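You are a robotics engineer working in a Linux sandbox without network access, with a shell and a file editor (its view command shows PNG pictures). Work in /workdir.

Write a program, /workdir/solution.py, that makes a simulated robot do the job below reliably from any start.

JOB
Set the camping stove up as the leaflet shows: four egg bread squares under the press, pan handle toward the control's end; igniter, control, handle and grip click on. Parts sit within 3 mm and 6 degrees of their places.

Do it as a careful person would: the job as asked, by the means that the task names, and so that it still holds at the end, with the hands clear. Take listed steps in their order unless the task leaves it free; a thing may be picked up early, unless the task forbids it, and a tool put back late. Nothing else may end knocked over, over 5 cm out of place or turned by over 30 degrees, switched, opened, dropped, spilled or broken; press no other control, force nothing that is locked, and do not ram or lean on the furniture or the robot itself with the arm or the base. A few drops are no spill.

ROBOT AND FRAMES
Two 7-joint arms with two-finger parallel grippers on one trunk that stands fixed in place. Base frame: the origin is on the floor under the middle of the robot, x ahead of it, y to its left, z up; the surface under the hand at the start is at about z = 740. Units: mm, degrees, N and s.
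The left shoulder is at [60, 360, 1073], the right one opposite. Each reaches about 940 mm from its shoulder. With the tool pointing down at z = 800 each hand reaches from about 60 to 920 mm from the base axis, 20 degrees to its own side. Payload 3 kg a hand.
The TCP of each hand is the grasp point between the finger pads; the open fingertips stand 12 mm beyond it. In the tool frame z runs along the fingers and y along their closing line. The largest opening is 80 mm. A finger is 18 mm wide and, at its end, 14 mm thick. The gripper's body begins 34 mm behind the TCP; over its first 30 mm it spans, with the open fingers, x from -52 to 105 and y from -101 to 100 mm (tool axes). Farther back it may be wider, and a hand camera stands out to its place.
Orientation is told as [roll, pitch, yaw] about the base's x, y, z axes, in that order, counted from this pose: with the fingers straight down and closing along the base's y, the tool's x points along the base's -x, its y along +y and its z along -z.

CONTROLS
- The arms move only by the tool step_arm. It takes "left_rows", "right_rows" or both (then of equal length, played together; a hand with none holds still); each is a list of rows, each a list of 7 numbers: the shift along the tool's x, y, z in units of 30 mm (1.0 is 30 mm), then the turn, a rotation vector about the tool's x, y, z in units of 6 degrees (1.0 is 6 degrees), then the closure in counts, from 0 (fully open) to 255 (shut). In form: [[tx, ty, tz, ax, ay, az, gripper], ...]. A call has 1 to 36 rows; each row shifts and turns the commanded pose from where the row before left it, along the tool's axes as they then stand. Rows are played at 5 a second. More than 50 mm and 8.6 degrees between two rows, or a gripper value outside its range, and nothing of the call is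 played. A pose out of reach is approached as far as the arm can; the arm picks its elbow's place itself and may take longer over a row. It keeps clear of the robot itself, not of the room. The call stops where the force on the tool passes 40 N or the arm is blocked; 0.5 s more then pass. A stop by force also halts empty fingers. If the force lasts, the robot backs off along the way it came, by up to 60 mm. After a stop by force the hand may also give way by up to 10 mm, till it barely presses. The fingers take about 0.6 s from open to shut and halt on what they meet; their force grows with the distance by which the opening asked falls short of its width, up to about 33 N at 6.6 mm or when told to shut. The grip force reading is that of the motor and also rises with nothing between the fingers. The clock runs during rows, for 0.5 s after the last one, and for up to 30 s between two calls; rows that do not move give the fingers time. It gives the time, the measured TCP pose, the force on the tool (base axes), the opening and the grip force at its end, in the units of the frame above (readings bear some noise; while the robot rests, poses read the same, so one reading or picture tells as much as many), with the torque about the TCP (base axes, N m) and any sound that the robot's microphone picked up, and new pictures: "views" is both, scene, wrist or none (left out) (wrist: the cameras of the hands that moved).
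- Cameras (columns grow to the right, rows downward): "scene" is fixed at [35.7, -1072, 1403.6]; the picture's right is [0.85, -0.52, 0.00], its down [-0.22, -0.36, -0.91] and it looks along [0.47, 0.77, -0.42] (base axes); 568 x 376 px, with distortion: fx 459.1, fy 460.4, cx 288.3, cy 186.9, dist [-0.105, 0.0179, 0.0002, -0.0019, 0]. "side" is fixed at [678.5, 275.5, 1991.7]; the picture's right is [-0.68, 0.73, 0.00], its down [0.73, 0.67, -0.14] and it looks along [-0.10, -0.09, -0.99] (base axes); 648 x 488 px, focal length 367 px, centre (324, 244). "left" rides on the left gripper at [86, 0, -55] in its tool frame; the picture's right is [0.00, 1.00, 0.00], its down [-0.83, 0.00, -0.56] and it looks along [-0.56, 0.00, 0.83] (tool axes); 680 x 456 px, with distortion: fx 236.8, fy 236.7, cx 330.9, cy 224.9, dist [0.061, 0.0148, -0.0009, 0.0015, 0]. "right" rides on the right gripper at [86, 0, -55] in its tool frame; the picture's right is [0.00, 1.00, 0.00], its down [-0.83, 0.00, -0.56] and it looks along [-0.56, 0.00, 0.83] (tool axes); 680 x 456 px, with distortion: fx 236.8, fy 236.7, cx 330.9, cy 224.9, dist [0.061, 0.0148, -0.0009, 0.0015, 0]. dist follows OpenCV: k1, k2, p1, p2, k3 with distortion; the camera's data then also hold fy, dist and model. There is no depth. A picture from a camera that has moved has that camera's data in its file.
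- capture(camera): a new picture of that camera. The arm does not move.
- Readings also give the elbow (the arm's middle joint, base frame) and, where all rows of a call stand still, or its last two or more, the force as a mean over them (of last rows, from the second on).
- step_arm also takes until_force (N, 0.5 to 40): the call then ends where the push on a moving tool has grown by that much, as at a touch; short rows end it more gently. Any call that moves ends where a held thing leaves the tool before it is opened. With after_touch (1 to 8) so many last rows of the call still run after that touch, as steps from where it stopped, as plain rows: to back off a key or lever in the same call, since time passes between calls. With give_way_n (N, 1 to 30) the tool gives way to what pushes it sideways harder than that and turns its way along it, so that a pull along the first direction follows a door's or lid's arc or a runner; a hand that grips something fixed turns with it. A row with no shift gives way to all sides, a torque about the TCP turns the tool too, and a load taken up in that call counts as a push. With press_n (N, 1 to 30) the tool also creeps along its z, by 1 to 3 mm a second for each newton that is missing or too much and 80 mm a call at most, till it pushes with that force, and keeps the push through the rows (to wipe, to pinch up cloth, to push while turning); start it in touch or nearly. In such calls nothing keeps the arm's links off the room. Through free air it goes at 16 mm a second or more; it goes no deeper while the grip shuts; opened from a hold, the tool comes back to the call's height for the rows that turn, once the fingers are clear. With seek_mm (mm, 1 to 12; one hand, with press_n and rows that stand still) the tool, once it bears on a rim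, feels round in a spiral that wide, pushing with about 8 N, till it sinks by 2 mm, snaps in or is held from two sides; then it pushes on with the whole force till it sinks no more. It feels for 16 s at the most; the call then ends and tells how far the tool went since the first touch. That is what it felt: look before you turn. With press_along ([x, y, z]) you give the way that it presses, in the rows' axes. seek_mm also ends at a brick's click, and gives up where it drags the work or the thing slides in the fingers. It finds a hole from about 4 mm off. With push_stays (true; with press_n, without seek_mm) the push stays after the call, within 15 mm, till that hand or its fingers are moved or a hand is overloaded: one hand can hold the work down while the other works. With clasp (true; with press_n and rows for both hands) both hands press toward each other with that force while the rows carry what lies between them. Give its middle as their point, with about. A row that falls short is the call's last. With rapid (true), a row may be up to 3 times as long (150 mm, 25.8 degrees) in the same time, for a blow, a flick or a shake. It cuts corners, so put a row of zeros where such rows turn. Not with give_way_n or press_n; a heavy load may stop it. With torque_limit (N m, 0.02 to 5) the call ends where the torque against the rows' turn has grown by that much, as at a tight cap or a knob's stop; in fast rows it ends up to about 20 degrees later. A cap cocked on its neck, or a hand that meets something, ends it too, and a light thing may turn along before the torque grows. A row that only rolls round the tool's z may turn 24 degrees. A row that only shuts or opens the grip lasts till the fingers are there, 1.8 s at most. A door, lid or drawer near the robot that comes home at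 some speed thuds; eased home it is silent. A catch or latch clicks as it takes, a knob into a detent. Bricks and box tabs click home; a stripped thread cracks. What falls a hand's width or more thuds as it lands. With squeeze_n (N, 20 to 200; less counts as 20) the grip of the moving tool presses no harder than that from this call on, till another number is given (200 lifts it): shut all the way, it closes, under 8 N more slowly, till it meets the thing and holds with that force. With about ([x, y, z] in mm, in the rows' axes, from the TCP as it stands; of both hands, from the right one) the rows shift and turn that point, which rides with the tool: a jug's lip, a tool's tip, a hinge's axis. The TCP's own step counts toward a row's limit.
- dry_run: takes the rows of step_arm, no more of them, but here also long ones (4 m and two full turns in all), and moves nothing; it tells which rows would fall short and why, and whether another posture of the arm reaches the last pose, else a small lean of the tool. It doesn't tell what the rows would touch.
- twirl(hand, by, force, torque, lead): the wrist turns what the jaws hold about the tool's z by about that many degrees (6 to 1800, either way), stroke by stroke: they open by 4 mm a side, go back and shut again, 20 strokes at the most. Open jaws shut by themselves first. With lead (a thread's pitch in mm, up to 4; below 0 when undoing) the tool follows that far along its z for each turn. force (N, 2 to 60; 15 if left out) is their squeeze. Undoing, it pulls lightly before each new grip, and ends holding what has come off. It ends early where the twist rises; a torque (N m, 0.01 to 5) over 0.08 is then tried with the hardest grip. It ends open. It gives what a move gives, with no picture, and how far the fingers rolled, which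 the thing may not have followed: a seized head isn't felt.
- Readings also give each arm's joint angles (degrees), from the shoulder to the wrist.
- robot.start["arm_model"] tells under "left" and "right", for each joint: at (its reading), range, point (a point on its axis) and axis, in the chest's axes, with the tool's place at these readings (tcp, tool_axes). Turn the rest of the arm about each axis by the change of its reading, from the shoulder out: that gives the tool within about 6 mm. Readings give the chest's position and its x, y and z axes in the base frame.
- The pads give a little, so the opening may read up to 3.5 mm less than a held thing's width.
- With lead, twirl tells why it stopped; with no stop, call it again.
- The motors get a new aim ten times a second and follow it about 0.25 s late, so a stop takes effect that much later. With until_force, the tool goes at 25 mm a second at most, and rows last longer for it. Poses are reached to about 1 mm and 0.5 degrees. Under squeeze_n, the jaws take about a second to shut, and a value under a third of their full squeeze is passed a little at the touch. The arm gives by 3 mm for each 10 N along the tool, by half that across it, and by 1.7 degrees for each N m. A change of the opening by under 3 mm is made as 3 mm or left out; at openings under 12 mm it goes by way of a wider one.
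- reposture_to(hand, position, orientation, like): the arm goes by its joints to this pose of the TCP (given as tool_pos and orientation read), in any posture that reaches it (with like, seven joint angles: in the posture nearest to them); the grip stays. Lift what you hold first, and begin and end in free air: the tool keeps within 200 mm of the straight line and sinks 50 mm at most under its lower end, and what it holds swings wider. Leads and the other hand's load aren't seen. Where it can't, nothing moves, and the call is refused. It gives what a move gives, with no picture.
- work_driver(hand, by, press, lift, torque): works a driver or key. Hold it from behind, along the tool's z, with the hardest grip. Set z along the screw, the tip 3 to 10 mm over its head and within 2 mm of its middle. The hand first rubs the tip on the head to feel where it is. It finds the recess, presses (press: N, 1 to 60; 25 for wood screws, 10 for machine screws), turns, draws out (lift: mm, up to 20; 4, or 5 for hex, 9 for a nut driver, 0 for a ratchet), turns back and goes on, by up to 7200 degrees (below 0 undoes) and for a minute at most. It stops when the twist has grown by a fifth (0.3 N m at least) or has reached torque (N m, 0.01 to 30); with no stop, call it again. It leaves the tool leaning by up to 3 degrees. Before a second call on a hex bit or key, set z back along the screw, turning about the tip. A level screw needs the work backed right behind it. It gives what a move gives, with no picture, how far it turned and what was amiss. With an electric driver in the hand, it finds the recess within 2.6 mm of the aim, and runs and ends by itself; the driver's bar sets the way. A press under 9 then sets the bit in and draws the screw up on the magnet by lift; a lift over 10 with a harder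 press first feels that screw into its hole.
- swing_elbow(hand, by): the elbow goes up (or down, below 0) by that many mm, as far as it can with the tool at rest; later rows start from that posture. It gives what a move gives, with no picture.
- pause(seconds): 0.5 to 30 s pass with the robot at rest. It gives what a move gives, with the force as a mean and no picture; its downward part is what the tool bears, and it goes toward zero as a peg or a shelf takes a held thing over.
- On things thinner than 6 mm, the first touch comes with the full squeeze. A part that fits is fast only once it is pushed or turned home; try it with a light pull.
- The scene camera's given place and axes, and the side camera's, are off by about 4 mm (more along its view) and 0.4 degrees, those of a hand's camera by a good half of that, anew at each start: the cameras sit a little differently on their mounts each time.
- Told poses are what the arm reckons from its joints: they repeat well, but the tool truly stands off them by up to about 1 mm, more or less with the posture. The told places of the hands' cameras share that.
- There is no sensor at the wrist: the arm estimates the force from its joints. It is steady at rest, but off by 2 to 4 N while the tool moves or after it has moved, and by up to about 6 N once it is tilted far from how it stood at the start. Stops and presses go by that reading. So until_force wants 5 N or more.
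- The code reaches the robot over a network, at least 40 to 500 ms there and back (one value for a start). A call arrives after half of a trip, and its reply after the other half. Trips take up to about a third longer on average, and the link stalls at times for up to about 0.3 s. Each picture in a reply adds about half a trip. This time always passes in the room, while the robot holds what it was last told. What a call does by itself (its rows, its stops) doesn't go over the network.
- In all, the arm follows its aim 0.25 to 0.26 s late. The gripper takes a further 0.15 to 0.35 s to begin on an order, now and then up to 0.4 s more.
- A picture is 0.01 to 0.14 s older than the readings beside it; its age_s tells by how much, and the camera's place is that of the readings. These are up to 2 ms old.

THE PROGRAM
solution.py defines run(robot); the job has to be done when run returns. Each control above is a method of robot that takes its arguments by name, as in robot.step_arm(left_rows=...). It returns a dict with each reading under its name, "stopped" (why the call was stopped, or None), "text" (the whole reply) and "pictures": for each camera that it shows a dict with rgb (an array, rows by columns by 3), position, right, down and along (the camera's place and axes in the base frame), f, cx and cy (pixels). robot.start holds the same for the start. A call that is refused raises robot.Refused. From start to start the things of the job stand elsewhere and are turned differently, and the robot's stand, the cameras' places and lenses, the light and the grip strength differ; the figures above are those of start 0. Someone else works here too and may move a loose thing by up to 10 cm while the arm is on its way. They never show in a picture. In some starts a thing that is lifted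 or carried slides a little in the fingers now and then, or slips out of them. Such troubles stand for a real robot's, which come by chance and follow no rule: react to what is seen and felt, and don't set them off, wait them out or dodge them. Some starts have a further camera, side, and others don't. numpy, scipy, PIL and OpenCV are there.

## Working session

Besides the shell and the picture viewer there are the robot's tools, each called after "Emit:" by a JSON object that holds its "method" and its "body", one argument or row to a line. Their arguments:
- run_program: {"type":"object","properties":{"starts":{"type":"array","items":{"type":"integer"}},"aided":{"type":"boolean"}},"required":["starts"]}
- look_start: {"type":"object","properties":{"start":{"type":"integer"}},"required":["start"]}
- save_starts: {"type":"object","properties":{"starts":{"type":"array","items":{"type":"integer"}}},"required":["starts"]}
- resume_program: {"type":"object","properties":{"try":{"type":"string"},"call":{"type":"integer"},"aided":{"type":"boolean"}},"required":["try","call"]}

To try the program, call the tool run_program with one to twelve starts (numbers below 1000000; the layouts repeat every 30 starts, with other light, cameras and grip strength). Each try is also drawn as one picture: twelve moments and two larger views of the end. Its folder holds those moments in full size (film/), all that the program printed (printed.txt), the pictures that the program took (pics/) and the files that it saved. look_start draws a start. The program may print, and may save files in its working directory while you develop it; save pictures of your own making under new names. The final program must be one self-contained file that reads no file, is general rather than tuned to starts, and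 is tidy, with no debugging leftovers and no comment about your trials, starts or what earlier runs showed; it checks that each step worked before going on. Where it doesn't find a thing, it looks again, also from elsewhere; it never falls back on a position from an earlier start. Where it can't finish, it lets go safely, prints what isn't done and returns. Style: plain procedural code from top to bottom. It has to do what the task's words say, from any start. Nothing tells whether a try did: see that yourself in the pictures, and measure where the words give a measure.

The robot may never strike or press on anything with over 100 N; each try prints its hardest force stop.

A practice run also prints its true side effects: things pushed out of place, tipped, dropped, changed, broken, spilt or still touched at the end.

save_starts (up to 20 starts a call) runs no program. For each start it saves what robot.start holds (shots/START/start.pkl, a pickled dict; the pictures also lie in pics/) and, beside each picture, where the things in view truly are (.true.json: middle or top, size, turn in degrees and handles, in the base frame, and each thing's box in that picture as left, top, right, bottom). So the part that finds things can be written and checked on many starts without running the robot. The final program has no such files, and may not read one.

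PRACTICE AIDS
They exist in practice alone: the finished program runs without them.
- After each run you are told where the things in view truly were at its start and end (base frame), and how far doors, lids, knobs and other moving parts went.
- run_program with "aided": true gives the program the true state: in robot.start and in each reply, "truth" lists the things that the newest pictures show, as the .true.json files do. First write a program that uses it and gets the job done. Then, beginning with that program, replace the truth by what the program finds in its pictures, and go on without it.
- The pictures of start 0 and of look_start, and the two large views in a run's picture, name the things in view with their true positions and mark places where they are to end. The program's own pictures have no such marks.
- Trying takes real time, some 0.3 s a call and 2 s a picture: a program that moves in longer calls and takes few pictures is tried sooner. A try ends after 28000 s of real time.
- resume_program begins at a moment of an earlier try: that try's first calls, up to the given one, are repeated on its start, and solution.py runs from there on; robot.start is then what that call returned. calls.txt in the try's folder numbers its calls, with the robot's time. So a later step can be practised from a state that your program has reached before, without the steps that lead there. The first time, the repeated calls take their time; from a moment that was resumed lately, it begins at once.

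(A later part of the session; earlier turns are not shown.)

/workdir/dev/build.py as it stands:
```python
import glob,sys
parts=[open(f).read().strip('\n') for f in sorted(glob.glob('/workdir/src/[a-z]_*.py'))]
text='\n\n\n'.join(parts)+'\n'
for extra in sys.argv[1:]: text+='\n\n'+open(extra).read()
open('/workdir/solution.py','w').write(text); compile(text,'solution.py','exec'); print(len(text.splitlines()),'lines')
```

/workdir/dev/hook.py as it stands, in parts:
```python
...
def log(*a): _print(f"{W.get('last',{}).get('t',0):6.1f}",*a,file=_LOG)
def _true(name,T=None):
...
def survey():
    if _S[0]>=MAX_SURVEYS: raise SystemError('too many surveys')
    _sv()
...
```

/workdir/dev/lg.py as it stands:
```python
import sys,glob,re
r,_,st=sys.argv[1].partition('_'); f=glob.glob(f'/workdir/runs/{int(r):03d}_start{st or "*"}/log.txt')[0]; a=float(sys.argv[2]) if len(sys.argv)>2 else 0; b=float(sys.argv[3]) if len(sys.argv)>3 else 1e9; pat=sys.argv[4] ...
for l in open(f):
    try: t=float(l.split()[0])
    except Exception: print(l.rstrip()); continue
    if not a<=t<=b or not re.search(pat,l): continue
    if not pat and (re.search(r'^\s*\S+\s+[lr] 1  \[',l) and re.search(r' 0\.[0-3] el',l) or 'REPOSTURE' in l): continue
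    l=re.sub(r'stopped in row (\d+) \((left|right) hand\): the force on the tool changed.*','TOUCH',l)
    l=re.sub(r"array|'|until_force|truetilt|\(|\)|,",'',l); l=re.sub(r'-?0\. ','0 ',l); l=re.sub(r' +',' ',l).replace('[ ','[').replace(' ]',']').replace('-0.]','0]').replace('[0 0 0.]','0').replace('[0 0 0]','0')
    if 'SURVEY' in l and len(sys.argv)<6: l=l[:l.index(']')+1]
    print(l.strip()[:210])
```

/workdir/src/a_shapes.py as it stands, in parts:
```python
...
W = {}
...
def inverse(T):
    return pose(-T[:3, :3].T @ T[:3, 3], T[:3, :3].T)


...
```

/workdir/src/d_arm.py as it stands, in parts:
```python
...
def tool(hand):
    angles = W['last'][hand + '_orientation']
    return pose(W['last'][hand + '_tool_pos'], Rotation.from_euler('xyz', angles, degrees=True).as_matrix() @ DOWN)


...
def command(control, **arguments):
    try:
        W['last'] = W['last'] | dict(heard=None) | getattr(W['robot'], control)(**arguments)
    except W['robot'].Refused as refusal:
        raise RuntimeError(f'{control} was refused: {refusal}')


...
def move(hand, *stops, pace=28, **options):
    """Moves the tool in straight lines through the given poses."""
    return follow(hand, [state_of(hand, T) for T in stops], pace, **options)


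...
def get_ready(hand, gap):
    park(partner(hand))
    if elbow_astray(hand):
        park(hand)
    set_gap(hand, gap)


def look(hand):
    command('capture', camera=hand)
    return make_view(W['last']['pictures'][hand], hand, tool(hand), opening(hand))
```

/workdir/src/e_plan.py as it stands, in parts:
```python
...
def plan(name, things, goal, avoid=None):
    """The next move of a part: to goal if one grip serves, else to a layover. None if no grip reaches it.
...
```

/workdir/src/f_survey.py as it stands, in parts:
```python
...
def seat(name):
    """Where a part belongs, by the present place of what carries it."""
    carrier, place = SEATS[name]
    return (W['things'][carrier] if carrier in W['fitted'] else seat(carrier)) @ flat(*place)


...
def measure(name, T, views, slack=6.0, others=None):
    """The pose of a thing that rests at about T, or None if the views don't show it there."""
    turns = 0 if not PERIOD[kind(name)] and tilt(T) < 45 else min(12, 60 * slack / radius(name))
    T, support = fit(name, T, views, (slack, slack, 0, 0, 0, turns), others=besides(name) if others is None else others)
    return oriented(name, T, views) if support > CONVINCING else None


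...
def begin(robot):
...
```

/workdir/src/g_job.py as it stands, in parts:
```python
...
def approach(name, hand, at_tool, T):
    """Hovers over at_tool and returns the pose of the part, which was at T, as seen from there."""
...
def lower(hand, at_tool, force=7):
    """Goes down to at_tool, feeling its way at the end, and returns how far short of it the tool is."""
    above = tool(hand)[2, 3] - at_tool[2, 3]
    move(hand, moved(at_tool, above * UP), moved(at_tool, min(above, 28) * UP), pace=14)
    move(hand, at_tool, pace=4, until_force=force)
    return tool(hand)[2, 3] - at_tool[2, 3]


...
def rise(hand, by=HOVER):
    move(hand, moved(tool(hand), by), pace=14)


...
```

```bash
cd /workdir; python3 dev/lg.py 23_6 470 760 | head -90; cat tmp/br.py
```

```text
472.2 l 8 {: 5} [707.5 147.9 868.8] F [-0.3 -1.4 -0.9] gap 3.1 35.4 el21 TOUCH
479.1 fit stove v [49] s=0.62 d [0.2 0.2 0] [0 0 -0.1] | err [0.1 0.6] z 0.0 yaw 0.4 0
479.1 fit pan v [49] s=0.64 d [2.2 -0.5 0] [0 0 -0.9] | err [1.3 0.1] z 0.0 yaw -0.3 0
479.1 MISFIT pan 0.8 1.9 -0.7
479.1 PLAN pan left final c0.1 take [709.3 149. 868. -0.3 9. -88.3] put [707.3 150.6 868. -0.4 9. -87.6]
488.4 l 9 {: 7} [708.7 149.2 867.9] F [-1.0 0.1 1.3] gap 19.9 0.0 el27
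489.6 l 1 [708.7 149.0 869.2] F [-1.6 -0.3 3.6] gap 3.1 34.9 el27
492.8 l 4 {: 6} [707.5 150.9 869.1] F [0.2 -0.1 3.1] gap 3.1 34.7 el27
494.0 l 1 [707.4 150.6 868.6] F [-1.0 -0.3 2.5] gap 12.9 0.4 el28
499.7 fit stove v [50] s=0.65 d [0.1 0.1 0] 0 | err [0.2 0.7] z 0.0 yaw 0.4 0
499.7 fit pan v [50] s=0.63 d [0.3 0.8 0] [0 0 0.3] | err [0 0.6] z -0.0 yaw -0.2 0
499.7 MISFIT pan -0.7 0.2 0.4
499.7 PLAN handle right final c3.5 take [466.1 -131.7 755.4 5. 8.6 149.8] put [634. 47.7 886.7 10 0.5 92.8]
515.7 fit handle v [51] s=0.62 d [0.5 -0.2 0] [0 0 0.1] | err [-0.3 0.5] z 0.0 yaw -0.2 0
519.8 r 9 {: 7} [466.9 -131.8 754.8] F [-0.2 0.2 2.1] gap 38.8 0.0 el7
521.0 r 1 [466.8 -131.8 754.8] F [-0.1 0.3 2.1] gap 22.8 34.8 el7
526.3 load handle prior | err [0.3 0.4] z 0.4 yaw 0.6 0 gap 22.8
526.3 fit handle v [52] s=0.55 d [0.2 0.8 0.2] [1.1 -0.5 -0.5] | err [0.1 1.2] z 0.6 yaw 0.1 0
526.3 fit handle v [52] s=0.50 d [0 4.8 -0.3] [0.7 -0.4 -0.4] | err [-0.1 5.2] z 0.1 yaw 0.2 0
526.3 fit pan v [52] s=0.56 d [0.4 0.6 0] 0 | err [0.4 1.3] z -0.0 yaw -0.2 0
527.8 l 1 [400.4 369.9 1150.1] F [-0.4 -0.4 0.7] gap 0.0 27.1 el1
536.7 l 9 {: 6} [611.8 184.9 868.2] F [-0.9 -0.3 0.7] gap 0.0 26.8 el14 TOUCH
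538.5 l 6 {press_n: 20 push_stays: True} [611.8 185.0 867.5] F [-3.4 -0.5 20.4] gap 0.0 27.8 el13
538.5 load handle prior | err [0.6 -0.2] z 0.4 yaw 0.7 0 gap 22.8
538.5 fit handle v [53] s=0.57 d [0.3 0.5 0.1] [1.1 -0.8 -0.5] | err [0.5 0.4] z 0.5 yaw 0.3 0
538.5 fit handle v [53] s=0.52 d [0 3.2 0] [0.9 -0.3 -0.4] | err [0.3 3.] z 0.4 yaw 0.3 0
538.5 fit pan v [53] s=0.52 d 0 0 | err [-0.6 1.3] z -0.0 yaw -0.2 0
542.4 r 9 {: 6} [635.0 47.8 893.8] F [-0.9 -1.1 0.3] gap 22.8 35.2 el20 TOUCH
550.1 r 3 {press_n: 12 seek_mm: 5} [635.3 46.5 884.9] F [-3.3 -0.9 2.0] gap 22.8 35.3 el18 stopped in row 3 right hand: it sank and bears again or is held from two sides; the commanded pose is now t
552.0 r 6 {press_n: 10} [635.7 45.9 884.7] F [-2.1 0.6 10.4] gap 22.8 35.2 el18
553.8 r 6 {press_n: 15} [635.1 46.0 883.8] F [-0.5 1.8 14.5] gap 22.8 35.5 el18 snap
568.2 fit stove v [54] s=0.69 d [-0.2 0.2 0] 0 | err [0 0.9] z 0.0 yaw 0.4 0
568.2 fit pan v [54] s=0.64 d [0.5 -1.4 0] 0 | err [-0.3 1.] z -0.0 yaw -0.3 0
568.2 MISFIT pan 0.2 1.1 0.4
568.2 PLAN bread 1 left final c1.9 take [734.3 292.1 758.5 -10 -0.5 92.7] put [591.1 183.2 870.1 -0.5 10 2.7]
568.2 PLAN bread 3 right final c10.1 take [783.9 -20.8 758.5 -1.1 -4.9 166.7] put [579.4 182.6 870.1 0.2 -5. 182.7]
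568.2 PLAN bread 4 left final c6.3 take [790.9 92.9 758.5 0.8 -4.9 -171.2] put [601.9 183.7 870.1 -0.2 5. 2.7]
568.2 PLAN bread 2 left final c1.1 take [458.3 -25. 758.5 0 10 0.2] put [591.1 183.2 870.1 -0.5 10 2.7]
568.2 PLAN bread 1 left final c1.1 take [458.3 -25. 758.5 0 10 0.2] put [591.1 183.2 870.1 -0.5 10 2.7]
585.9 fit bread 1 v [55] s=0.72 d [0.1 0.1 0] [0 0 -0.2] | err [0.8 0.1] z 0.0 yaw 0.0 0
589.7 l 8 {: 7} [458.5 -25.2 758.6] F [-0.7 -0.2 0.5] gap 63.0 0.1 el59
590.9 l 1 [458.7 -25.2 759.0] F [-0.3 -0.3 1.4] gap 43.8 2.0 el58
596.0 load bread 1 prior | err [1. 0.4] z 0.4 yaw -0.4 1 gap 43.8
596.0 fit bread 1 v [56] s=0.48 d [0.5 0.6 0] [1.5 -0.8 -0.3] | err [1.4 0.9] z 0.4 yaw -0.7 1
596.0 fit bread 1 v [56] s=0.55 d [5.7 0.3 -4.4] [0.2 -3.1 0.1] | err [6.7 0.7] z -3.9 yaw -0.3 1
596.0 fit pan v [56] s=0.70 d [0.5 -0.1 0] [0 0 -0.3] | err [0.1 0.9] z -0.0 yaw -0.5 0
600.0 l 8 {: 5} [591.8 179.0 870.8] F [-0.7 -0.7 0.4] gap 43.8 2.0 el30
602.8 fit pan v [57] s=0.69 d [-0.2 -0.6 0] [0 0 -0.3] | err [-0.2 0.3] z -0.0 yaw -0.8 0
602.8 fit bread 1 v [57] s=0.77 d [-0.7 -0.4 0] [0 0 0.7] | err [-0.2 0.3] z -0.4 yaw 0.1 0
602.8 MISFIT bread 1 4.5 -0.7 0.9
609.6 l 8 {: 5} [591.3 190.9 870.9] F [-0.7 -0.6 1.0] gap 79.8 0.1 el23
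613.7 fit pan v [58] s=0.67 d [0.2 0.1 0] [0 0 0.4] | err [0.1 0.4] z -0.0 yaw -0.4 0
613.7 fit bread 1 v [58] s=0.75 d [0.9 0.6 0] [0 0 -0.2] | err [0.4 0.4] z -0.4 yaw 0.9 0
613.7 MISFIT bread 1 -0.8 0.3 0.3
613.7 PLAN bread 3 right final c11.0 take [783.9 -20.8 758.5 -1.1 -4.9 166.7] put [654.9 185.5 870.1 0.2 -5. 182.6]
613.7 PLAN bread 4 left final c6.2 take [790.9 92.9 758.5 0.8 -4.9 -171.2] put [677.4 186.5 870.1 -0.2 5. 2.6]
613.7 PLAN bread 2 left final c1.8 take [734.3 292.1 758.5 -10 -0.5 92.7] put [666.7 186.1 870.1 -0.4 10 2.6]
613.7 PLAN bread 2 left final c1.8 take [734.3 292.1 758.5 -10 -0.5 92.7] put [666.7 186.1 870.1 -0.4 10 2.6]
620.0 fit bread 2 v [59] s=0.70 d [0.6 0.7 0] [0 0 0.5] | err [0 0.2] z 0.0 yaw 0.2 0
624.1 l 9 {: 7} [734.3 292.8 758.5] F [0.1 -0.7 1.1] gap 63.7 0.2 el3
625.7 l 1 [734.3 292.8 758.7] F [0.2 -0.6 1.3] gap 36.8 11.0 el3 stopped in row 1 left hand: the held thing left the tool; the commanded pose is now the measured one
631.6 load bread 2 prior | err [75.8 -1.6] z 49.4 yaw 0.6 0 gap 43.0
631.6 fit bread 2 v [60] s=0.05 d [-1.3 -0.3 0] [-1. 4.7 -0.1] | err [74.5 -1.9] z 49.4 yaw 0.5 0
631.6 fit bread 2 v [60] s=0.32 d [-11.3 -0.2 -10.9] [1.1 3.6 -0.4] | err [64.6 -1.8] z 38.5 yaw 0.2 0
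631.6 fit pan v [60] s=0.66 d [0.2 0.4 0] 0 | err [0.3 0.8] z -0.0 yaw -0.5 0
635.6 l 9 {: 5} [676.6 182.3 881.2] F [-1.5 -0.1 0.8] gap 43.0 0.0 el27
638.5 fit pan v [61] s=0.65 d [-1.6 -0.1 0] [0 0 0.1] | err [-1.3 0.7] z -0.0 yaw -0.4 0
638.5 fit bread 2 v [61] s=0.34 d [0.3 -5.2 0] [0 0 -0.2] | err [75.9 -6.3] z -0.4 yaw 0.3 0
638.5 MISFIT bread 2 9.7 1.7 -0.3
645.1 l 8 {: 5} [664.7 190.0 871.2] F [0.0 0.1 0.8] gap 79.8 0.0 el23
649.8 fit pan v [62] s=0.69 d [1.7 -0.8 0] [0 0 0.3] | err [0.5 -0.1] z -0.0 yaw -0.1 0
649.8 fit bread 2 v [62] s=0.25 d [-6.5 -4.4 0] [0 0 0.3] | err [69. -1.] z -0.4 yaw 0.6 0
649.8 MISFIT bread 2 3.4 -6.5 -0.2
658.2 l 9 {: 5} [673.0 186.8 870.7] F [-1.3 0.5 1.1] gap 79.8 0.0 el60
662.5 fit pan v [63] s=0.67 d [0.4 0.1 0] [0 0 -0.2] | err [0.9 0] z -0.0 yaw -0.3 0
662.5 fit bread 2 v [63] s=0.41 d [-5.2 3.8 0] [0 0 0.1] | err [70.3 3.2] z -0.4 yaw 0.7 0
662.5 MISFIT bread 2 -0.7 -5.4 -0.0
668.7 l 9 {: 5} [674.6 186.1 870.5] F [-0.3 -0.8 0.3] gap 79.8 0.0 el59
672.7 fit pan v [64] s=0.66 d [-0.2 0 0] 0 | err [0.7 0] z -0.0 yaw -0.3 0
672.7 fit bread 2 v [64] s=0.44 d [-6. 4. 0.] [0 0 -0.2] | err [69.8 7.4] z -0.4 yaw 0.5 0
672.7 MISFIT bread 2 -5.0 -5.5 -0.2
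678.9 l 9 {: 5} [673.5 186.9 870.1] F [-0.3 -1.3 0.4] gap 79.8 0.2 el58
683.0 fit pan v [65] s=0.68 d [0 0.9 0] [0 0 -0.3] | err [0.5 0.9] z -0.0 yaw -0.5 0
683.0 fit bread 2 v [65] s=0.44 d [-5.7 -0.1 0] [0 0 0.1] | err [69.6 7.6] z -0.4 yaw 0.6 0
683.0 MISFIT bread 2 -4.4 -5.9 0.1
683.0 PLAN bread 3 None
683.0 PLAN bread 4 None
683.0 PLAN bread 2 None
683.0 PLAN bread 2 None
683.0 DRAG bread 2 left [665. 202.5 881. 0 0 0] [-23.1 -87. 0]
def run(robot):
    begin(robot); survey()
    def st(hand,rows,gap,**o):
        W['closure'][hand]=int(round(255*(1-gap/80)))
        command('step_arm',**{hand+'_rows':[[*r,W['closure'][hand]] for r in rows]},**o); r=W['last']
        log('   asked',gap,'gap',r[hand+'_finger_gap'],'force',r[hand+'_grasp_force'],r[hand+'_tool_pos'],r[hand+'_force'],r['stopped'],r['heard'])
    for k,gap in enumerate((45.3,44.3,43,41.5)):
        name=f'bread {k+1}'; step=plan(name,W['things'],seat(name)); hand=step['hand']
        if step['gap']>50: continue
        get_ready(hand,63); src=approach(name,hand,step['source']@step['take'],step['source']); lower(hand,src@step['take'])
        log('BREAD',name,src[:2,3]); Z=[0.]*6
        st(hand,[Z],52); st(hand,[Z],gap); st(hand,[Z]*3,gap)
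        for j in range(2): st(hand,[[0,0,-.3,0,0,0]]*3,gap)
        look(hand); log(_true(name,tool(hand)@inverse(step['take'])))
        st(hand,[[0,0,.3,0,0,0]]*6,gap); st(hand,[Z],60); rise(hand); measure(name,src,[look(hand)])Exception ignored on flushing sys.stdout:
BrokenPipeError: [Errno 32] Broken pipe
```

```bash
cd /workdir; cat > tmp/br.py <<'E'
def run(robot):
    begin(robot); survey()
    def st(hand,gap,rows=1,**o):
        W['closure'][hand]=int(round(255*(1-gap/80))); t=W['last']['t']
        command('step_arm',**{hand+'_rows':[[0.]*6+[W['closure'][hand]]]*rows},**o); r=W['last']
        return f"{gap}:{r[hand+'_finger_gap']}/{r[hand+'_grasp_force']}/{r['t']-t:.1f}"+(' STOP '+r['stopped'][:60] if r['stopped'] else '')+(' '+r['heard'] if r['heard'] else '')
    log('free',[st('left',g) for _ in range(20) for g in (63,43.3)][1::2])
    for k,seq in enumerate(((43.3,),(52,43.3),(52.5,49.3,46.2,43.1),(43.3,))):
        name=f'bread {k+1}'; step=plan(name,W['things'],seat(name))
        if step is None or step['gap']>50: continue
        hand=step['hand']
        get_ready(hand,63); src=approach(name,hand,step['source']@step['take'],step['source']); lower(hand,src@step['take'])
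        log('BREAD',name,src[:2,3],seq)
        for j in range(14):
            out=[st(hand,g,**(dict(squeeze_n=20) if k==3 else {})) for g in seq]
            if any('STOP' in o for o in out): out+=[st(hand,seq[-1]),st(hand,seq[-1],3)]; look(hand)
            log(out); st(hand,63)
        st(hand,63,squeeze_n=200); rise(hand); measure(name,src,[look(hand)])
E
python3 dev/build.py dev/hook.py tmp/br.py
```

```text
1751 lines
```

Emit:
{"method": "run_program", "body": {
  "starts": [6,9],
  "aided": true
}}

```text
start 6: the program ran to its end; ended at 425 s after 325 calls; force stops 0; side effects: camp bread0 broken; camp bread1 broken; camp bread2 broken; picture: runs/024_start6/film.png
truly, at the start (base frame, mm): camping stove middle [637.0, 117.0, 778.0], turned -88.0 degrees; drip bowl middle [590.0, 592.0, 747.0], turned 42.0 degrees; burner base middle [461.0, 94.0, 751.0], turned 50.0 degrees; flame ring middle [611.0, -63.0, 745.0], turned 151.0 degrees; flame cover middle [729.0, -209.0, 747.0], turned 178.0 degrees; pot stand middle [809.0, 572.0, 763.0], turned 5.0 degrees; griddle pan middle [592.0, 362.0, 756.0], turned -4.0 degrees; egg bread square middle [735.0, 292.0, 749.0], turned -87.0 degrees; egg bread square middle [802.0, 173.0, 749.0], turned 153.0 degrees; egg bread square middle [803.0, 95.0, 749.0], turned -79.0 degrees; egg bread square middle [795.0, -23.0, 749.0], turned -102.0 degrees; bread press middle [789.0, 406.0, 757.0], turned -94.0 degrees; igniter middle [817.0, -220.0, 747.0], turned 65.0 degrees; gas control middle [544.0, -141.0, 750.0], turned -59.0 degrees; griddle handle middle [754.0, -96.0, 748.0], turned -6.0 degrees; press grip middle [392.0, -113.0, 753.0], turned 59.0 degrees
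truly, at the end (base frame, mm): camping stove middle [615.0, 95.0, 778.0], turned -89.0 degrees; drip bowl middle [590.0, 592.0, 747.0], turned 42.0 degrees; burner base middle [461.0, 94.0, 751.0], turned 50.0 degrees; flame ring middle [611.0, -63.0, 745.0], turned 151.0 degrees; flame cover middle [729.0, -209.0, 747.0], turned 178.0 degrees; pot stand middle [809.0, 572.0, 763.0], turned 5.0 degrees; griddle pan middle [592.0, 362.0, 756.0], turned -4.0 degrees; egg bread square middle [736.0, 291.0, 749.0], turned -87.0 degrees; egg bread square middle [803.0, 173.0, 749.0], turned 153.0 degrees; egg bread square middle [806.0, 94.0, 749.0], turned -80.0 degrees; egg bread square middle [798.0, -22.0, 749.0], turned -102.0 degrees; bread press middle [789.0, 406.0, 757.0], turned -94.0 degrees; igniter middle [817.0, -220.0, 747.0], turned 65.0 degrees; gas control middle [544.0, -141.0, 750.0], turned -59.0 degrees; griddle handle middle [754.0, -96.0, 748.0], turned -6.0 degrees; press grip middle [392.0, -113.0, 753.0], turned 59.0 degrees

start 9: the program ran to its end; ended at 461 s after 376 calls; force stops 0; side effects: camp bread0 broken; camp bread1 broken; camp bread2 broken; camp bread3 broken; picture: runs/024_start9/film.png
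truly, at the start (base frame, mm): camping stove middle [644.0, 17.0, 778.0], turned -90.0 degrees; drip bowl middle [481.0, 470.0, 747.0], turned 80.0 degrees; burner base middle [386.0, -199.0, 751.0], turned 102.0 degrees; flame ring middle [661.0, -253.0, 745.0], turned -94.0 degrees; flame cover middle [789.0, -262.0, 747.0], turned -125.0 degrees; pot stand middle [780.0, 460.0, 763.0], turned -20.0 degrees; griddle pan middle [581.0, 261.0, 756.0], turned 92.0 degrees; egg bread square middle [780.0, 213.0, 749.0], turned -36.0 degrees; egg bread square middle [441.0, -43.0, 749.0], turned -1.0 degrees; egg bread square middle [788.0, -116.0, 749.0], turned 84.0 degrees; egg bread square middle [798.0, 96.0, 749.0], turned -14.0 degrees; bread press middle [917.0, 258.0, 757.0], turned -103.0 degrees; igniter middle [515.0, 68.0, 747.0], turned -128.0 degrees; gas control middle [401.0, -108.0, 750.0], turned 0.0 degrees; griddle handle middle [536.0, -253.0, 748.0], turned -125.0 degrees; press grip middle [650.0, -169.0, 753.0], turned -47.0 degrees
truly, at the end (base frame, mm): camping stove middle [644.0, 17.0, 778.0], turned -90.0 degrees; drip bowl middle [481.0, 470.0, 747.0], turned 80.0 degrees; burner base middle [386.0, -199.0, 751.0], turned 102.0 degrees; flame ring middle [661.0, -253.0, 745.0], turned -94.0 degrees; flame cover middle [789.0, -262.0, 747.0], turned -125.0 degrees; pot stand middle [780.0, 460.0, 763.0], turned -20.0 degrees; griddle pan middle [581.0, 261.0, 756.0], turned 92.0 degrees; egg bread square middle [782.0, 214.0, 749.0], turned -36.0 degrees; egg bread square middle [440.0, -43.0, 749.0], turned -1.0 degrees; egg bread square middle [787.0, -116.0, 749.0], turned 85.0 degrees; egg bread square middle [798.0, 96.0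, 749.0], turned -14.0 degrees; bread press middle [917.0, 258.0, 757.0], turned -103.0 degrees; igniter middle [515.0, 68.0, 747.0], turned -128.0 degrees; gas control middle [401.0, -108.0, 750.0], turned 0.0 degrees; griddle handle middle [536.0, -253.0, 748.0], turned -125.0 degrees; press grip middle [650.0, -169.0, 753.0], turned -47.0 degrees
```

```bash
cd /workdir; for s in 6 9; do grep -E "free|BREAD|\['" runs/024_start$s/log.txt | sed "s/'//g; s/stopped in row 1 //" | cut -c1-330; done
```

```text
  88.3 free [43.3:43.0/0.0/1.2, 43.3:43.0/0.1/1.2, 43.3:43.0/0.1/1.2, 43.3:43.0/0.1/1.0, 43.3:43.0/0.1/1.2, 43.3:43.0/0.1/1.1, 43.3:43.0/0.2/1.2, 43.3:43.0/0.1/1.2, 43.3:43.0/0.2/1.2, 43.3:43.0/0.1/1.0, 43.3:43.0/0.1/1.2, 43.3:43.0/0.1/1.2, 43.3:43.0/0.1/1.2, 43.3:43.0/0.1/1.3, 43.3:43.0/0.0/1.2, 43.3:43.0/0.0/1.2, 43.3:43.0/0.1
 103.6 BREAD bread 1 [735.1 292.1] (43.3,)
 105.0 [43.3:43.8/2.1/1.4]
 107.5 [43.3:43.0/4.8/1.3]
 109.7 [43.3:43.8/2.3/1.0]
 112.1 [43.3:43.8/1.9/1.2]
 116.7 [43.3:42.0/2.0/1.3 STOP (left hand): the held thing left the tool; , 43.3:42.3/1.9/0.8, 43.3:42.0/0.9/1.3]
 119.3 [43.3:43.8/2.4/1.2]
 121.7 [43.3:42.3/1.7/1.2]
 126.7 [43.3:42.0/2.4/1.2 STOP (left hand): the held thing left the tool; , 43.3:41.6/1.8/0.9, 43.3:42.0/2.4/1.2]
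 129.1 [43.3:43.8/2.7/1.2]
 131.6 [43.3:42.3/2.9/1.3]
 134.0 [43.3:44.1/3.0/1.2]
 136.4 [43.3:43.8/2.7/1.2]
 138.6 [43.3:43.8/2.7/1.0]
 143.1 [43.3:42.3/3.8/1.3 STOP (left hand): the held thing left the tool; , 43.3:42.3/2.9/0.8, 43.3:42.7/4.1/1.2]
 156.8 BREAD bread 2 [802.3 173.1] (52, 43.3)
 158.8 [52:52.1/0.0/1.0, 43.3:44.1/2.7/1.0]
 162.3 [52:51.8/0.1/1.2, 43.3:43.8/2.2/1.1]
 168.3 [52:51.4/0.1/1.0, 43.3:43.8/1.4/1.7 STOP (left hand): the held thing left the tool; , 43.3:43.8/2.6/0.9, 43.3:43.8/3.0/1.2]
 172.1 [52:51.8/0.1/1.2, 43.3:43.8/2.3/1.2]
 177.7 [52:51.4/0.0/1.0, 43.3:42.3/3.4/1.6 STOP (left hand): the held thing left the tool; , 43.3:42.3/3.3/0.6 STOP stopped in row 1 (left hand): the held thing left the tool; , 43.3:42.3/3.5/1.2]
 181.7 [52:52.5/0.1/1.2, 43.3:44.1/2.2/1.3]
 184.7 [52:52.1/0.0/1.0, 43.3:43.8/2.7/1.0]
 188.2 [52:51.8/0.1/1.2, 43.3:43.0/5.0/1.1]
 191.8 [52:52.5/0.0/1.2, 43.3:38.5/17.0/1.2]
 195.3 [52:52.1/0.0/1.3, 43.3:43.4/1.4/1.2]
 198.9 [52:52.5/0.1/1.2, 43.3:41.6/2.7/1.2]
 204.6 [52:51.4/0.1/1.2, 43.3:41.6/1.3/1.3 STOP (left hand): the held thing left the tool; , 43.3:41.6/1.7/0.8, 43.3:41.6/2.0/1.2]
 210.5 [52:51.8/0.1/1.2, 43.3:43.0/1.3/1.3 STOP (left hand): the held thing left the tool; , 43.3:43.0/0.9/0.8, 43.3:43.0/0.9/1.2]
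 214.0 [52:52.1/0.1/1.1, 43.3:43.0/0.7/1.0]
 240.4 BREAD bread 3 [795.6 -22.7] (52.5, 49.3, 46.2, 43.1)
 247.2 [52.5:52.1/0.1/1.2, 49.3:49.3/0.3/1.3, 46.2:45.8/2.2/1.3 STOP (right hand): the held thing left the tool;, 43.1:43.4/2.4/1.0, 43.1:43.4/2.7/0.8, 43.1:43.4/2.6/1.2]
 255.7 [52.5:52.5/0.1/1.2, 49.3:49.3/0.2/1.3, 46.2:45.1/1.7/1.3 STOP (right hand): the held thing left the tool;, 43.1:43.0/2.2/1.3 STOP stopped in row 1 (right hand): the held thing left the tool;, 43.1:43.0/3.1/0.8, 43.1:43.0/2.3/1.2]
 263.9 [52.5:52.1/0.0/1.0, 49.3:49.3/1.3/1.3, 46.2:45.8/1.9/1.2 STOP (right hand): the held thing left the tool;, 43.1:43.4/2.4/1.2, 43.1:43.4/2.4/0.8, 43.1:43.4/2.3/1.3]
 270.1 [52.5:52.5/0.0/1.2, 49.3:49.3/0.0/1.3, 46.2:46.2/2.1/1.3, 43.1:43.0/2.9/1.0]
 278.2 [52.5:52.1/0.0/1.3, 49.3:49.3/0.3/1.3, 46.2:45.8/1.9/1.2 STOP (right hand): the held thing left the tool;, 43.1:43.8/2.0/1.2, 43.1:43.8/2.0/0.9, 43.1:43.8/1.8/1.2]
 286.1 [52.5:52.5/0.1/1.0, 49.3:49.7/0.0/1.3, 46.2:46.2/2.2/1.4 STOP (right hand): the held thing left the tool;, 43.1:43.0/2.4/1.2, 43.1:43.0/3.0/0.6 STOP stopped in row 1 (right hand): the held thing left the tool;, 43.1:43.0/2.6/1.2]
 294.1 [52.5:52.1/0.1/1.2, 49.3:49.3/0.9/1.3, 46.2:45.8/3.4/1.3 STOP (right hand): the held thing left the tool;, 43.1:43.4/2.7/1.0, 43.1:43.4/3.0/0.8, 43.1:43.4/2.6/1.2]
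 300.4 [52.5:52.5/0.1/1.2, 49.3:49.3/0.1/1.4, 46.2:46.5/2.6/1.3, 43.1:43.0/2.5/1.0]
 308.9 [52.5:52.1/0.1/1.6, 49.3:49.3/0.9/1.4, 46.2:45.8/2.1/1.2 STOP (right hand): the held thing left the tool;, 43.1:43.8/2.9/1.3, 43.1:43.8/2.6/0.8, 43.1:43.8/2.7/1.2]
 317.2 [52.5:52.5/0.0/1.2, 49.3:49.7/0.1/1.3, 46.2:38.8/10.3/1.3 STOP (right hand): the held thing left the tool;, 43.1:43.0/2.2/1.3, 43.1:43.0/2.1/0.8, 43.1:43.0/2.2/1.2]
 325.6 [52.5:52.1/0.0/1.1, 49.3:49.3/0.0/1.3, 46.2:46.9/1.9/1.3, 43.1:42.3/2.6/1.3 STOP (right hand): the held thing left the tool;, 43.1:42.7/2.7/0.8, 43.1:42.7/2.5/1.2]
 334.1 [52.5:52.5/0.0/1.0, 49.3:49.7/0.0/1.4, 46.2:45.5/2.5/1.3, 43.1:43.0/2.3/1.4 STOP (right hand): the held thing left the tool;, 43.1:43.0/2.2/0.8, 43.1:43.0/2.3/1.2]
 340.6 [52.5:52.1/0.1/1.2, 49.3:49.0/0.1/1.4, 46.2:46.5/1.7/1.3, 43.1:43.4/2.0/1.2]
 347.0 [52.5:52.1/0.1/1.2, 49.3:49.3/0.0/1.5, 46.2:45.8/0.6/1.3, 43.1:43.0/1.3/1.2]
 372.0 BREAD bread 4 [802.7  94.8] (43.3,)
 373.6 [43.3:43.4/4.0/1.6]
 376.5 [43.3:43.0/3.6/1.7]
 382.0 [43.3:43.0/2.8/2.3 STOP (left hand): the held thing left the tool; , 43.3:43.0/3.2/0.8, 43.3:43.0/2.6/1.2]
 385.4 [43.3:43.0/4.5/2.0]
 390.8 [43.3:43.0/3.4/2.2 STOP (left hand): the held thing left the tool; , 43.3:43.0/2.7/0.8, 43.3:43.0/3.1/1.2]
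 393.8 [43.3:42.3/20.3/1.6]
 396.6 [43.3:42.0/2.4/1.6]
 399.7 [43.3:42.0/2.3/1.8]
 402.7 [43.3:43.8/2.6/1.8]
 408.2 [43.3:41.6/1.4/1.8 STOP (left hand): the held thing left the tool; , 43.3:41.6/2.0/0.9, 43.3:41.6/1.2/1.2]
 411.6 [43.3:42.3/2.5/2.0]
 414.7 [43.3:43.8/1.3/1.8]
 417.9 [43.3:42.3/2.0/2.0]
 421.5 [43.3:43.8/1.2/2.4]
  87.3 free [43.3:42.9/0.1/1.3, 43.3:42.9/0.1/1.2, 43.3:42.9/0.0/1.2, 43.3:42.9/0.1/1.0, 43.3:42.9/0.1/1.3, 43.3:42.9/0.1/1.2, 43.3:42.9/0.1/1.2, 43.3:42.9/0.1/1.2, 43.3:42.9/0.1/1.2, 43.3:42.9/0.1/1.3, 43.3:42.9/0.1/1.2, 43.3:42.9/0.0/1.4, 43.3:42.9/0.0/1.2, 43.3:42.9/0.1/1.2, 43.3:42.9/0.1/1.3, 43.3:42.9/0.1/1.2, 43.3:42.9/0.0
 103.2 BREAD bread 1 [780.7 214.6] (43.3,)
 106.4 [43.3:42.6/3.6/1.2 STOP (left hand): the held thing left the tool; , 43.3:42.6/3.8/0.8, 43.3:42.6/3.0/1.2]
 110.9 [43.3:37.2/10.8/1.1 STOP (left hand): the held thing left the tool; , 43.3:44.4/2.2/0.8, 43.3:43.2/2.6/1.4]
 113.3 [43.3:43.8/2.1/1.0]
 118.5 [43.3:36.6/10.2/1.1 STOP (left hand): the held thing left the tool; , 43.3:42.9/2.1/1.7, 43.3:42.9/2.2/1.2]
 121.1 [43.3:43.5/1.8/1.2]
 124.2 [43.3:42.6/2.1/1.9]
 128.8 [43.3:43.2/2.3/1.4 STOP (left hand): the held thing left the tool; , 43.3:43.2/2.5/0.8, 43.3:43.2/2.2/1.2]
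 133.4 [43.3:43.2/2.8/1.3 STOP (left hand): the held thing left the tool; , 43.3:43.2/2.6/0.8, 43.3:43.2/2.0/1.2]
 136.1 [43.3:43.8/2.1/1.3]
 138.2 [43.3:42.9/2.4/1.1]
 140.7 [43.3:43.8/2.2/1.2]
 143.8 [43.3:43.5/1.3/1.9]
 146.2 [43.3:43.8/1.6/1.2]
 150.7 [43.3:42.9/1.9/1.4 STOP (left hand): the held thing left the tool; , 43.3:42.9/2.2/0.9, 43.3:42.9/2.4/1.2]
 164.8 BREAD bread 2 [798.   96.8] (52, 43.3)
 167.3 [52:51.9/0.3/1.2, 43.3:43.8/2.2/1.3]
 173.8 [52:51.6/0.0/1.6, 43.3:37.2/10.9/1.2 STOP (left hand): the held thing left the tool; , 43.3:43.8/1.0/0.8, 43.3:44.1/1.2/1.7]
 179.7 [52:51.9/0.0/1.0, 43.3:43.5/1.4/1.7 STOP (left hand): the held thing left the tool; , 43.3:43.5/1.8/0.8, 43.3:43.5/2.0/1.2]
 183.5 [52:52.5/0.2/1.0, 43.3:42.3/1.2/1.4]
 189.2 [52:52.2/0.2/1.2, 43.3:42.6/1.2/1.3 STOP (left hand): the held thing left the tool; , 43.3:42.6/1.6/0.8, 43.3:42.6/1.6/1.2]
 192.8 [52:51.6/0.0/1.0, 43.3:42.3/1.4/1.2]
 198.5 [52:52.5/0.1/1.3, 43.3:42.9/1.7/1.2 STOP (left hand): the held thing left the tool; , 43.3:42.9/2.4/0.8, 43.3:42.6/1.5/1.2]
 204.1 [52:51.9/0.1/1.0, 43.3:42.9/2.1/1.3 STOP (left hand): the held thing left the tool; , 43.3:42.9/1.9/0.8, 43.3:42.9/1.1/1.3]
 210.0 [52:51.9/0.0/1.2, 43.3:43.2/1.0/1.4 STOP (left hand): the held thing left the tool; , 43.3:43.5/2.0/0.8, 43.3:43.5/1.4/1.2]
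 215.7 [52:52.2/0.1/1.0, 43.3:42.9/1.9/1.4 STOP (left hand): the held thing left the tool; , 43.3:42.9/1.8/0.8, 43.3:42.9/2.2/1.3]
 219.5 [52:51.6/0.1/1.1, 43.3:42.3/1.1/1.3]
 225.1 [52:52.5/0.0/1.0, 43.3:42.9/2.1/1.4 STOP (left hand): the held thing left the tool; , 43.3:42.9/1.9/0.8, 43.3:42.9/2.0/1.2]
 230.7 [52:51.6/0.1/1.0, 43.3:42.9/2.1/1.1 STOP (left hand): the held thing left the tool; , 43.3:42.9/1.4/0.8, 43.3:42.9/1.1/1.3]
 234.1 [52:51.9/0.1/1.1, 43.3:43.5/2.1/1.0]
 258.7 BREAD bread 3 [ 787.3 -115.9] (52.5, 49.3, 46.2, 43.1)
 265.7 [52.5:51.9/0.1/1.2, 49.3:49.2/0.9/1.3, 46.2:45.0/2.3/1.2 STOP (right hand): the held thing left the tool;, 43.1:42.9/3.0/1.3 STOP stopped in row 1 (right hand): the held thing left the tool;, 43.1:42.9/3.3/0.8, 43.1:42.9/2.9/1.2]
 274.3 [52.5:51.9/0.1/1.6, 49.3:49.2/1.0/1.4, 46.2:45.0/2.7/1.0, 43.1:42.9/3.4/1.1 STOP (right hand): the held thing left the tool;, 43.1:42.9/2.8/0.9, 43.1:42.9/2.7/1.2]
 282.6 [52.5:51.9/0.0/1.3, 49.3:49.2/0.5/1.3, 46.2:55.8/0.2/1.0 STOP (right hand): the held thing left the tool;, 43.1:41.1/5.6/0.9 STOP stopped in row 1 (right hand): the held thing left the tool;, 43.1:41.4/4.5/1.3, 43.1:41.4/4.9/1.2]
 290.7 [52.5:52.5/0.1/1.0, 49.3:49.5/0.1/1.3, 46.2:45.9/2.6/1.3 STOP (right hand): the held thing left the tool;, 43.1:42.0/3.4/1.1, 43.1:42.0/3.9/0.8, 43.1:42.0/3.8/1.2]
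 298.8 [52.5:52.2/0.0/1.0, 49.3:49.2/0.2/1.3, 46.2:45.0/2.3/1.1 STOP (right hand): the held thing left the tool;, 43.1:42.9/2.7/1.3 STOP stopped in row 1 (right hand): the held thing left the tool;, 43.1:42.9/2.8/0.8, 43.1:42.9/3.1/1.2]
 307.1 [52.5:52.8/0.0/1.2, 49.3:49.2/0.7/1.3, 46.2:39.3/8.2/1.0 STOP (right hand): the held thing left the tool;, 43.1:43.5/2.4/1.3, 43.1:43.5/2.4/0.9, 43.1:43.5/2.2/1.2]
 316.2 [52.5:52.5/0.0/1.3, 49.3:49.5/0.0/1.3, 46.2:45.9/2.4/1.4, 43.1:36.9/12.0/1.0 STOP (right hand): the held thing left the tool;, 43.1:52.5/0.0/1.6, 43.1:43.5/2.2/1.2]
 324.6 [52.5:52.5/0.0/1.2, 49.3:49.5/0.2/1.4, 46.2:46.5/0.0/1.3, 43.1:36.3/9.8/1.1 STOP (right hand): the held thing left the tool;, 43.1:43.8/1.4/0.8, 43.1:42.6/2.8/1.3]
 333.0 [52.5:52.8/0.0/1.3, 49.3:49.8/0.2/1.3, 46.2:45.6/0.2/1.3, 43.1:41.7/2.4/1.0 STOP (right hand): the held thing left the tool;, 43.1:42.0/2.3/0.8, 43.1:42.0/2.9/1.2]
 341.3 [52.5:52.8/0.0/1.0, 49.3:48.9/0.0/1.3, 46.2:45.9/0.1/1.4, 43.1:42.6/2.9/1.3 STOP (right hand): the held thing left the tool;, 43.1:42.6/2.9/0.8, 43.1:42.6/1.8/1.3]
 348.0 [52.5:52.8/0.0/1.2, 49.3:49.8/0.0/1.3, 46.2:45.6/0.1/1.5, 43.1:43.5/2.8/1.3]
 356.3 [52.5:52.5/0.0/1.0, 49.3:49.5/0.1/1.4, 46.2:46.5/0.0/1.3, 43.1:42.9/2.7/1.4 STOP (right hand): the held thing left the tool;, 43.1:42.9/2.0/0.8, 43.1:42.9/2.4/1.2]
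 362.9 [52.5:52.8/0.1/1.2, 49.3:48.9/0.0/1.4, 46.2:45.9/0.0/1.3, 43.1:43.5/2.2/1.3]
 369.1 [52.5:52.5/0.1/1.2, 49.3:49.5/0.0/1.3, 46.2:45.6/0.0/1.4, 43.1:43.2/1.8/1.3]
 391.5 BREAD bread 4 [440.8 -42.8] (43.3,)
 395.4 [43.3:42.9/3.2/1.9 STOP (left hand): the held thing left the tool; , 43.3:42.9/3.3/0.8, 43.3:42.9/3.3/1.2]
 400.5 [43.3:42.9/2.6/1.7 STOP (left hand): the held thing left the tool; , 43.3:42.9/3.0/0.9, 43.3:42.9/3.5/1.2]
 405.5 [43.3:42.9/2.6/1.6 STOP (left hand): the held thing left the tool; , 43.3:42.9/3.3/0.8, 43.3:42.9/2.9/1.2]
 411.1 [43.3:37.2/12.4/1.7 STOP (left hand): the held thing left the tool; , 43.3:44.1/1.6/0.8, 43.3:43.8/2.0/1.7]
 416.1 [43.3:42.0/1.4/1.8 STOP (left hand): the held thing left the tool; , 43.3:42.0/1.3/0.8, 43.3:42.3/1.8/1.2]
 421.1 [43.3:42.3/1.7/1.6 STOP (left hand): the held thing left the tool; , 43.3:42.6/2.1/0.8, 43.3:42.3/2.3/1.2]
 426.1 [43.3:42.3/1.8/1.7 STOP (left hand): the held thing left the tool; , 43.3:42.3/1.7/0.8, 43.3:42.3/2.2/1.2]
 431.1 [43.3:42.3/2.5/1.6 STOP (left hand): the held thing left the tool; , 43.3:42.3/1.8/0.8, 43.3:42.3/2.0/1.2]
 436.2 [43.3:42.3/2.1/1.7 STOP (left hand): the held thing left the tool; , 43.3:42.3/1.8/0.8, 43.3:42.6/1.9/1.2]
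 441.2 [43.3:42.6/2.3/1.6 STOP (left hand): the held thing left the tool; , 43.3:42.6/1.8/0.8, 43.3:42.3/2.0/1.2]
 446.3 [43.3:42.6/2.7/1.7 STOP (left hand): the held thing left the tool; , 43.3:42.6/3.0/0.8, 43.3:42.6/2.3/1.2]
 451.6 [43.3:42.6/2.1/1.7 STOP (left hand): the held thing left the tool; , 43.3:42.6/2.3/0.8, 43.3:42.6/2.3/1.2]
 454.6 [43.3:43.8/1.8/1.4]
 457.2 [43.3:42.3/2.4/1.4]
```

```bash
cd /workdir; cat > tmp/br.py <<'E'
def run(robot):
    begin(robot); survey()
    def st(hand,gap,rows=1,row=[0.]*6,**o):
        W['closure'][hand]=int(round(255*(1-gap/80))); t=W['last']['t']
        command('step_arm',**{hand+'_rows':[[*row,W['closure'][hand]]]*rows},**o); r=W['last']
        return f"{r[hand+'_finger_gap']}/{r[hand+'_grasp_force']}"+('!' if r['stopped'] else '')
    def poll(hand,n):
        out=[]; t=W['last']['t']
        for _ in range(n):
            r=robot.dry_run(**{hand+'_rows':[[0.]*6+[W['closure'][hand]]]})
            if hand+'_finger_gap' not in r: r=robot.capture(camera='scene')
            out.append(f"{r['t']-t:.2f}:{r[hand+'_finger_gap']}/{r[hand+'_grasp_force']}")
        return out
    for k,gap in enumerate((48.3,47.7,47.1,46.4)):
        name=f'bread {k+1}'; step=plan(name,W['things'],seat(name))
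        if step is None or step['gap']>50: continue
        hand=step['hand']
        get_ready(hand,63); src=approach(name,hand,step['source']@step['take'],step['source']); lower(hand,src@step['take'])
        log('BREAD',name,src[:2,3],gap); out=[]
        for j in range(16):
            st(hand,52.5); out+=[st(hand,gap)]
        log(out); out=[]
        for j in range(8):
            st(hand,63); out+=[st(hand,gap)]
        log(out)
        out=[st(hand,gap,5,[0,0,-.45,0,0,0])]
        for j in range(2): out+=[st(hand,gap,3,[0,0,-.9,0,0,0]),st(hand,gap,3,[0,0,.9,0,0,0]),st(hand,gap,3,[0,.9,0,0,0,0]),st(hand,gap,3,[0,-.9,0,0,0,0])]
        look(hand); log(['lifted']+out,_true(name,tool(hand)@inverse(step['take'])))
        move(hand,src@step['take'],pace=8) if not W['last']['stopped'] else None
        if k==3:
            for j in range(5):
                st(hand,52.5); log([st(hand,42.5,1,[0,0,.002*(-1)**j,0,0,0])]+poll(hand,12))
        st(hand,63); rise(hand); look(hand)
E
python3 dev/build.py dev/hook.py tmp/br.py
```

```text
1766 lines
```

Emit:
{"method": "run_program", "body": {
  "starts": [6,9],
  "aided": true
}}

```text
start 6: the program crashed; ended at 244 s after 160 calls; force stops 0; side effects: none; picture: runs/025_start6/film.png
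truly, at the start (base frame, mm): camping stove middle [637.0, 117.0, 778.0], turned -88.0 degrees; drip bowl middle [590.0, 592.0, 747.0], turned 42.0 degrees; burner base middle [461.0, 94.0, 751.0], turned 50.0 degrees; flame ring middle [611.0, -63.0, 745.0], turned 151.0 degrees; flame cover middle [729.0, -209.0, 747.0], turned 178.0 degrees; pot stand middle [809.0, 572.0, 763.0], turned 5.0 degrees; griddle pan middle [592.0, 362.0, 756.0], turned -4.0 degrees; egg bread square middle [735.0, 292.0, 749.0], turned -87.0 degrees; egg bread square middle [802.0, 173.0, 749.0], turned 153.0 degrees; egg bread square middle [803.0, 95.0, 749.0], turned -79.0 degrees; egg bread square middle [795.0, -23.0, 749.0], turned -102.0 degrees; bread press middle [789.0, 406.0, 757.0], turned -94.0 degrees; igniter middle [817.0, -220.0, 747.0], turned 65.0 degrees; gas control middle [544.0, -141.0, 750.0], turned -59.0 degrees; griddle handle middle [754.0, -96.0, 748.0], turned -6.0 degrees; press grip middle [392.0, -113.0, 753.0], turned 59.0 degrees
truly, at the end (base frame, mm): camping stove middle [637.0, 117.0, 778.0], turned -88.0 degrees; drip bowl middle [590.0, 592.0, 747.0], turned 42.0 degrees; burner base middle [461.0, 94.0, 751.0], turned 50.0 degrees; flame ring middle [611.0, -63.0, 745.0], turned 151.0 degrees; flame cover middle [729.0, -209.0, 747.0], turned 178.0 degrees; pot stand middle [809.0, 572.0, 763.0], turned 5.0 degrees; griddle pan middle [592.0, 362.0, 756.0], turned -4.0 degrees; egg bread square middle [735.0, 291.0, 749.0], turned -87.0 degrees; egg bread square middle [808.0, 167.0, 747.0], turned 150.0 degrees; egg bread square middle [803.0, 95.0, 749.0], turned -79.0 degrees; egg bread square middle [733.0, -48.0, 749.0], turned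 -107.0 degrees; bread press middle [789.0, 406.0, 757.0], turned -94.0 degrees; igniter middle [817.0, -220.0, 747.0], turned 65.0 degrees; gas control middle [544.0, -141.0, 750.0], turned -59.0 degrees; griddle handle middle [754.0, -96.0, 748.0], turned -6.0 degrees; press grip middle [392.0, -113.0, 753.0], turned 59.0 degrees
Traceback (most recent call last):
  File "solution.py", line 1751, in run
    get_ready(hand,63); src=approach(name,hand,step['source']@step['take'],step['source']); lower(hand,src@step['take'])
                            ~~~~~~~~^^^^^^^^^^^^^^^^^^^^^^^^^^^^^^^^^^^^^^^^^^^^^^^^^^^^^^
  File "solution.py", line 1259, in approach
    raise RuntimeError('it is no longer where it was')
RuntimeError: it is no longer where it was

start 9: the program crashed; ended at 404 s after 291 calls; force stops 0; side effects: camp bread1 broken; camp bread1 is still touched; picture: runs/025_start9/film.png
truly, at the start (base frame, mm): camping stove middle [644.0, 17.0, 778.0], turned -90.0 degrees; drip bowl middle [481.0, 470.0, 747.0], turned 80.0 degrees; burner base middle [386.0, -199.0, 751.0], turned 102.0 degrees; flame ring middle [661.0, -253.0, 745.0], turned -94.0 degrees; flame cover middle [789.0, -262.0, 747.0], turned -125.0 degrees; pot stand middle [780.0, 460.0, 763.0], turned -20.0 degrees; griddle pan middle [581.0, 261.0, 756.0], turned 92.0 degrees; egg bread square middle [780.0, 213.0, 749.0], turned -36.0 degrees; egg bread square middle [441.0, -43.0, 749.0], turned -1.0 degrees; egg bread square middle [788.0, -116.0, 749.0], turned 84.0 degrees; egg bread square middle [798.0, 96.0, 749.0], turned -14.0 degrees; bread press middle [917.0, 258.0, 757.0], turned -103.0 degrees; igniter middle [515.0, 68.0, 747.0], turned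 -128.0 degrees; gas control middle [401.0, -108.0, 750.0], turned 0.0 degrees; griddle handle middle [536.0, -253.0, 748.0], turned -125.0 degrees; press grip middle [650.0, -169.0, 753.0], turned -47.0 degrees
truly, at the end (base frame, mm): camping stove middle [644.0, 17.0, 778.0], turned -90.0 degrees; drip bowl middle [481.0, 470.0, 747.0], turned 80.0 degrees; burner base middle [386.0, -199.0, 751.0], turned 102.0 degrees; flame ring middle [661.0, -253.0, 745.0], turned -94.0 degrees; flame cover middle [789.0, -262.0, 747.0], turned -125.0 degrees; pot stand middle [780.0, 460.0, 763.0], turned -20.0 degrees; griddle pan middle [581.0, 261.0, 756.0], turned 92.0 degrees; egg bread square middle [781.0, 214.0, 749.0], turned -35.0 degrees; egg bread square middle [440.0, -44.0, 749.0], turned -1.0 degrees; egg bread square middle [787.0, -115.0, 749.0], turned 84.0 degrees; egg bread square middle [799.0, 96.0, 749.0], turned -14.0 degrees; bread press middle [917.0, 258.0, 757.0], turned -103.0 degrees; igniter middle [515.0, 68.0, 747.0], turned -128.0 degrees; gas control middle [401.0, -108.0, 750.0], turned 0.0 degrees; griddle handle middle [536.0, -253.0, 748.0], turned -125.0 degrees; press grip middle [650.0, -169.0, 753.0], turned -47.0 degrees
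Traceback (most recent call last):
  File "solution.py", line 1765, in run
    st(hand,52.5); log([st(hand,42.5,1,[0,0,.002*(-1)**j,0,0,0])]+poll(hand,12))
                                                                  ~~~~^^^^^^^^^
  File "solution.py", line 1745, in poll
    out.append(f"{r['t']-t:.2f}:{r[hand+'_finger_gap']}/{r[hand+'_grasp_force']}")
                  ~^^^^^
KeyError: 't'
```

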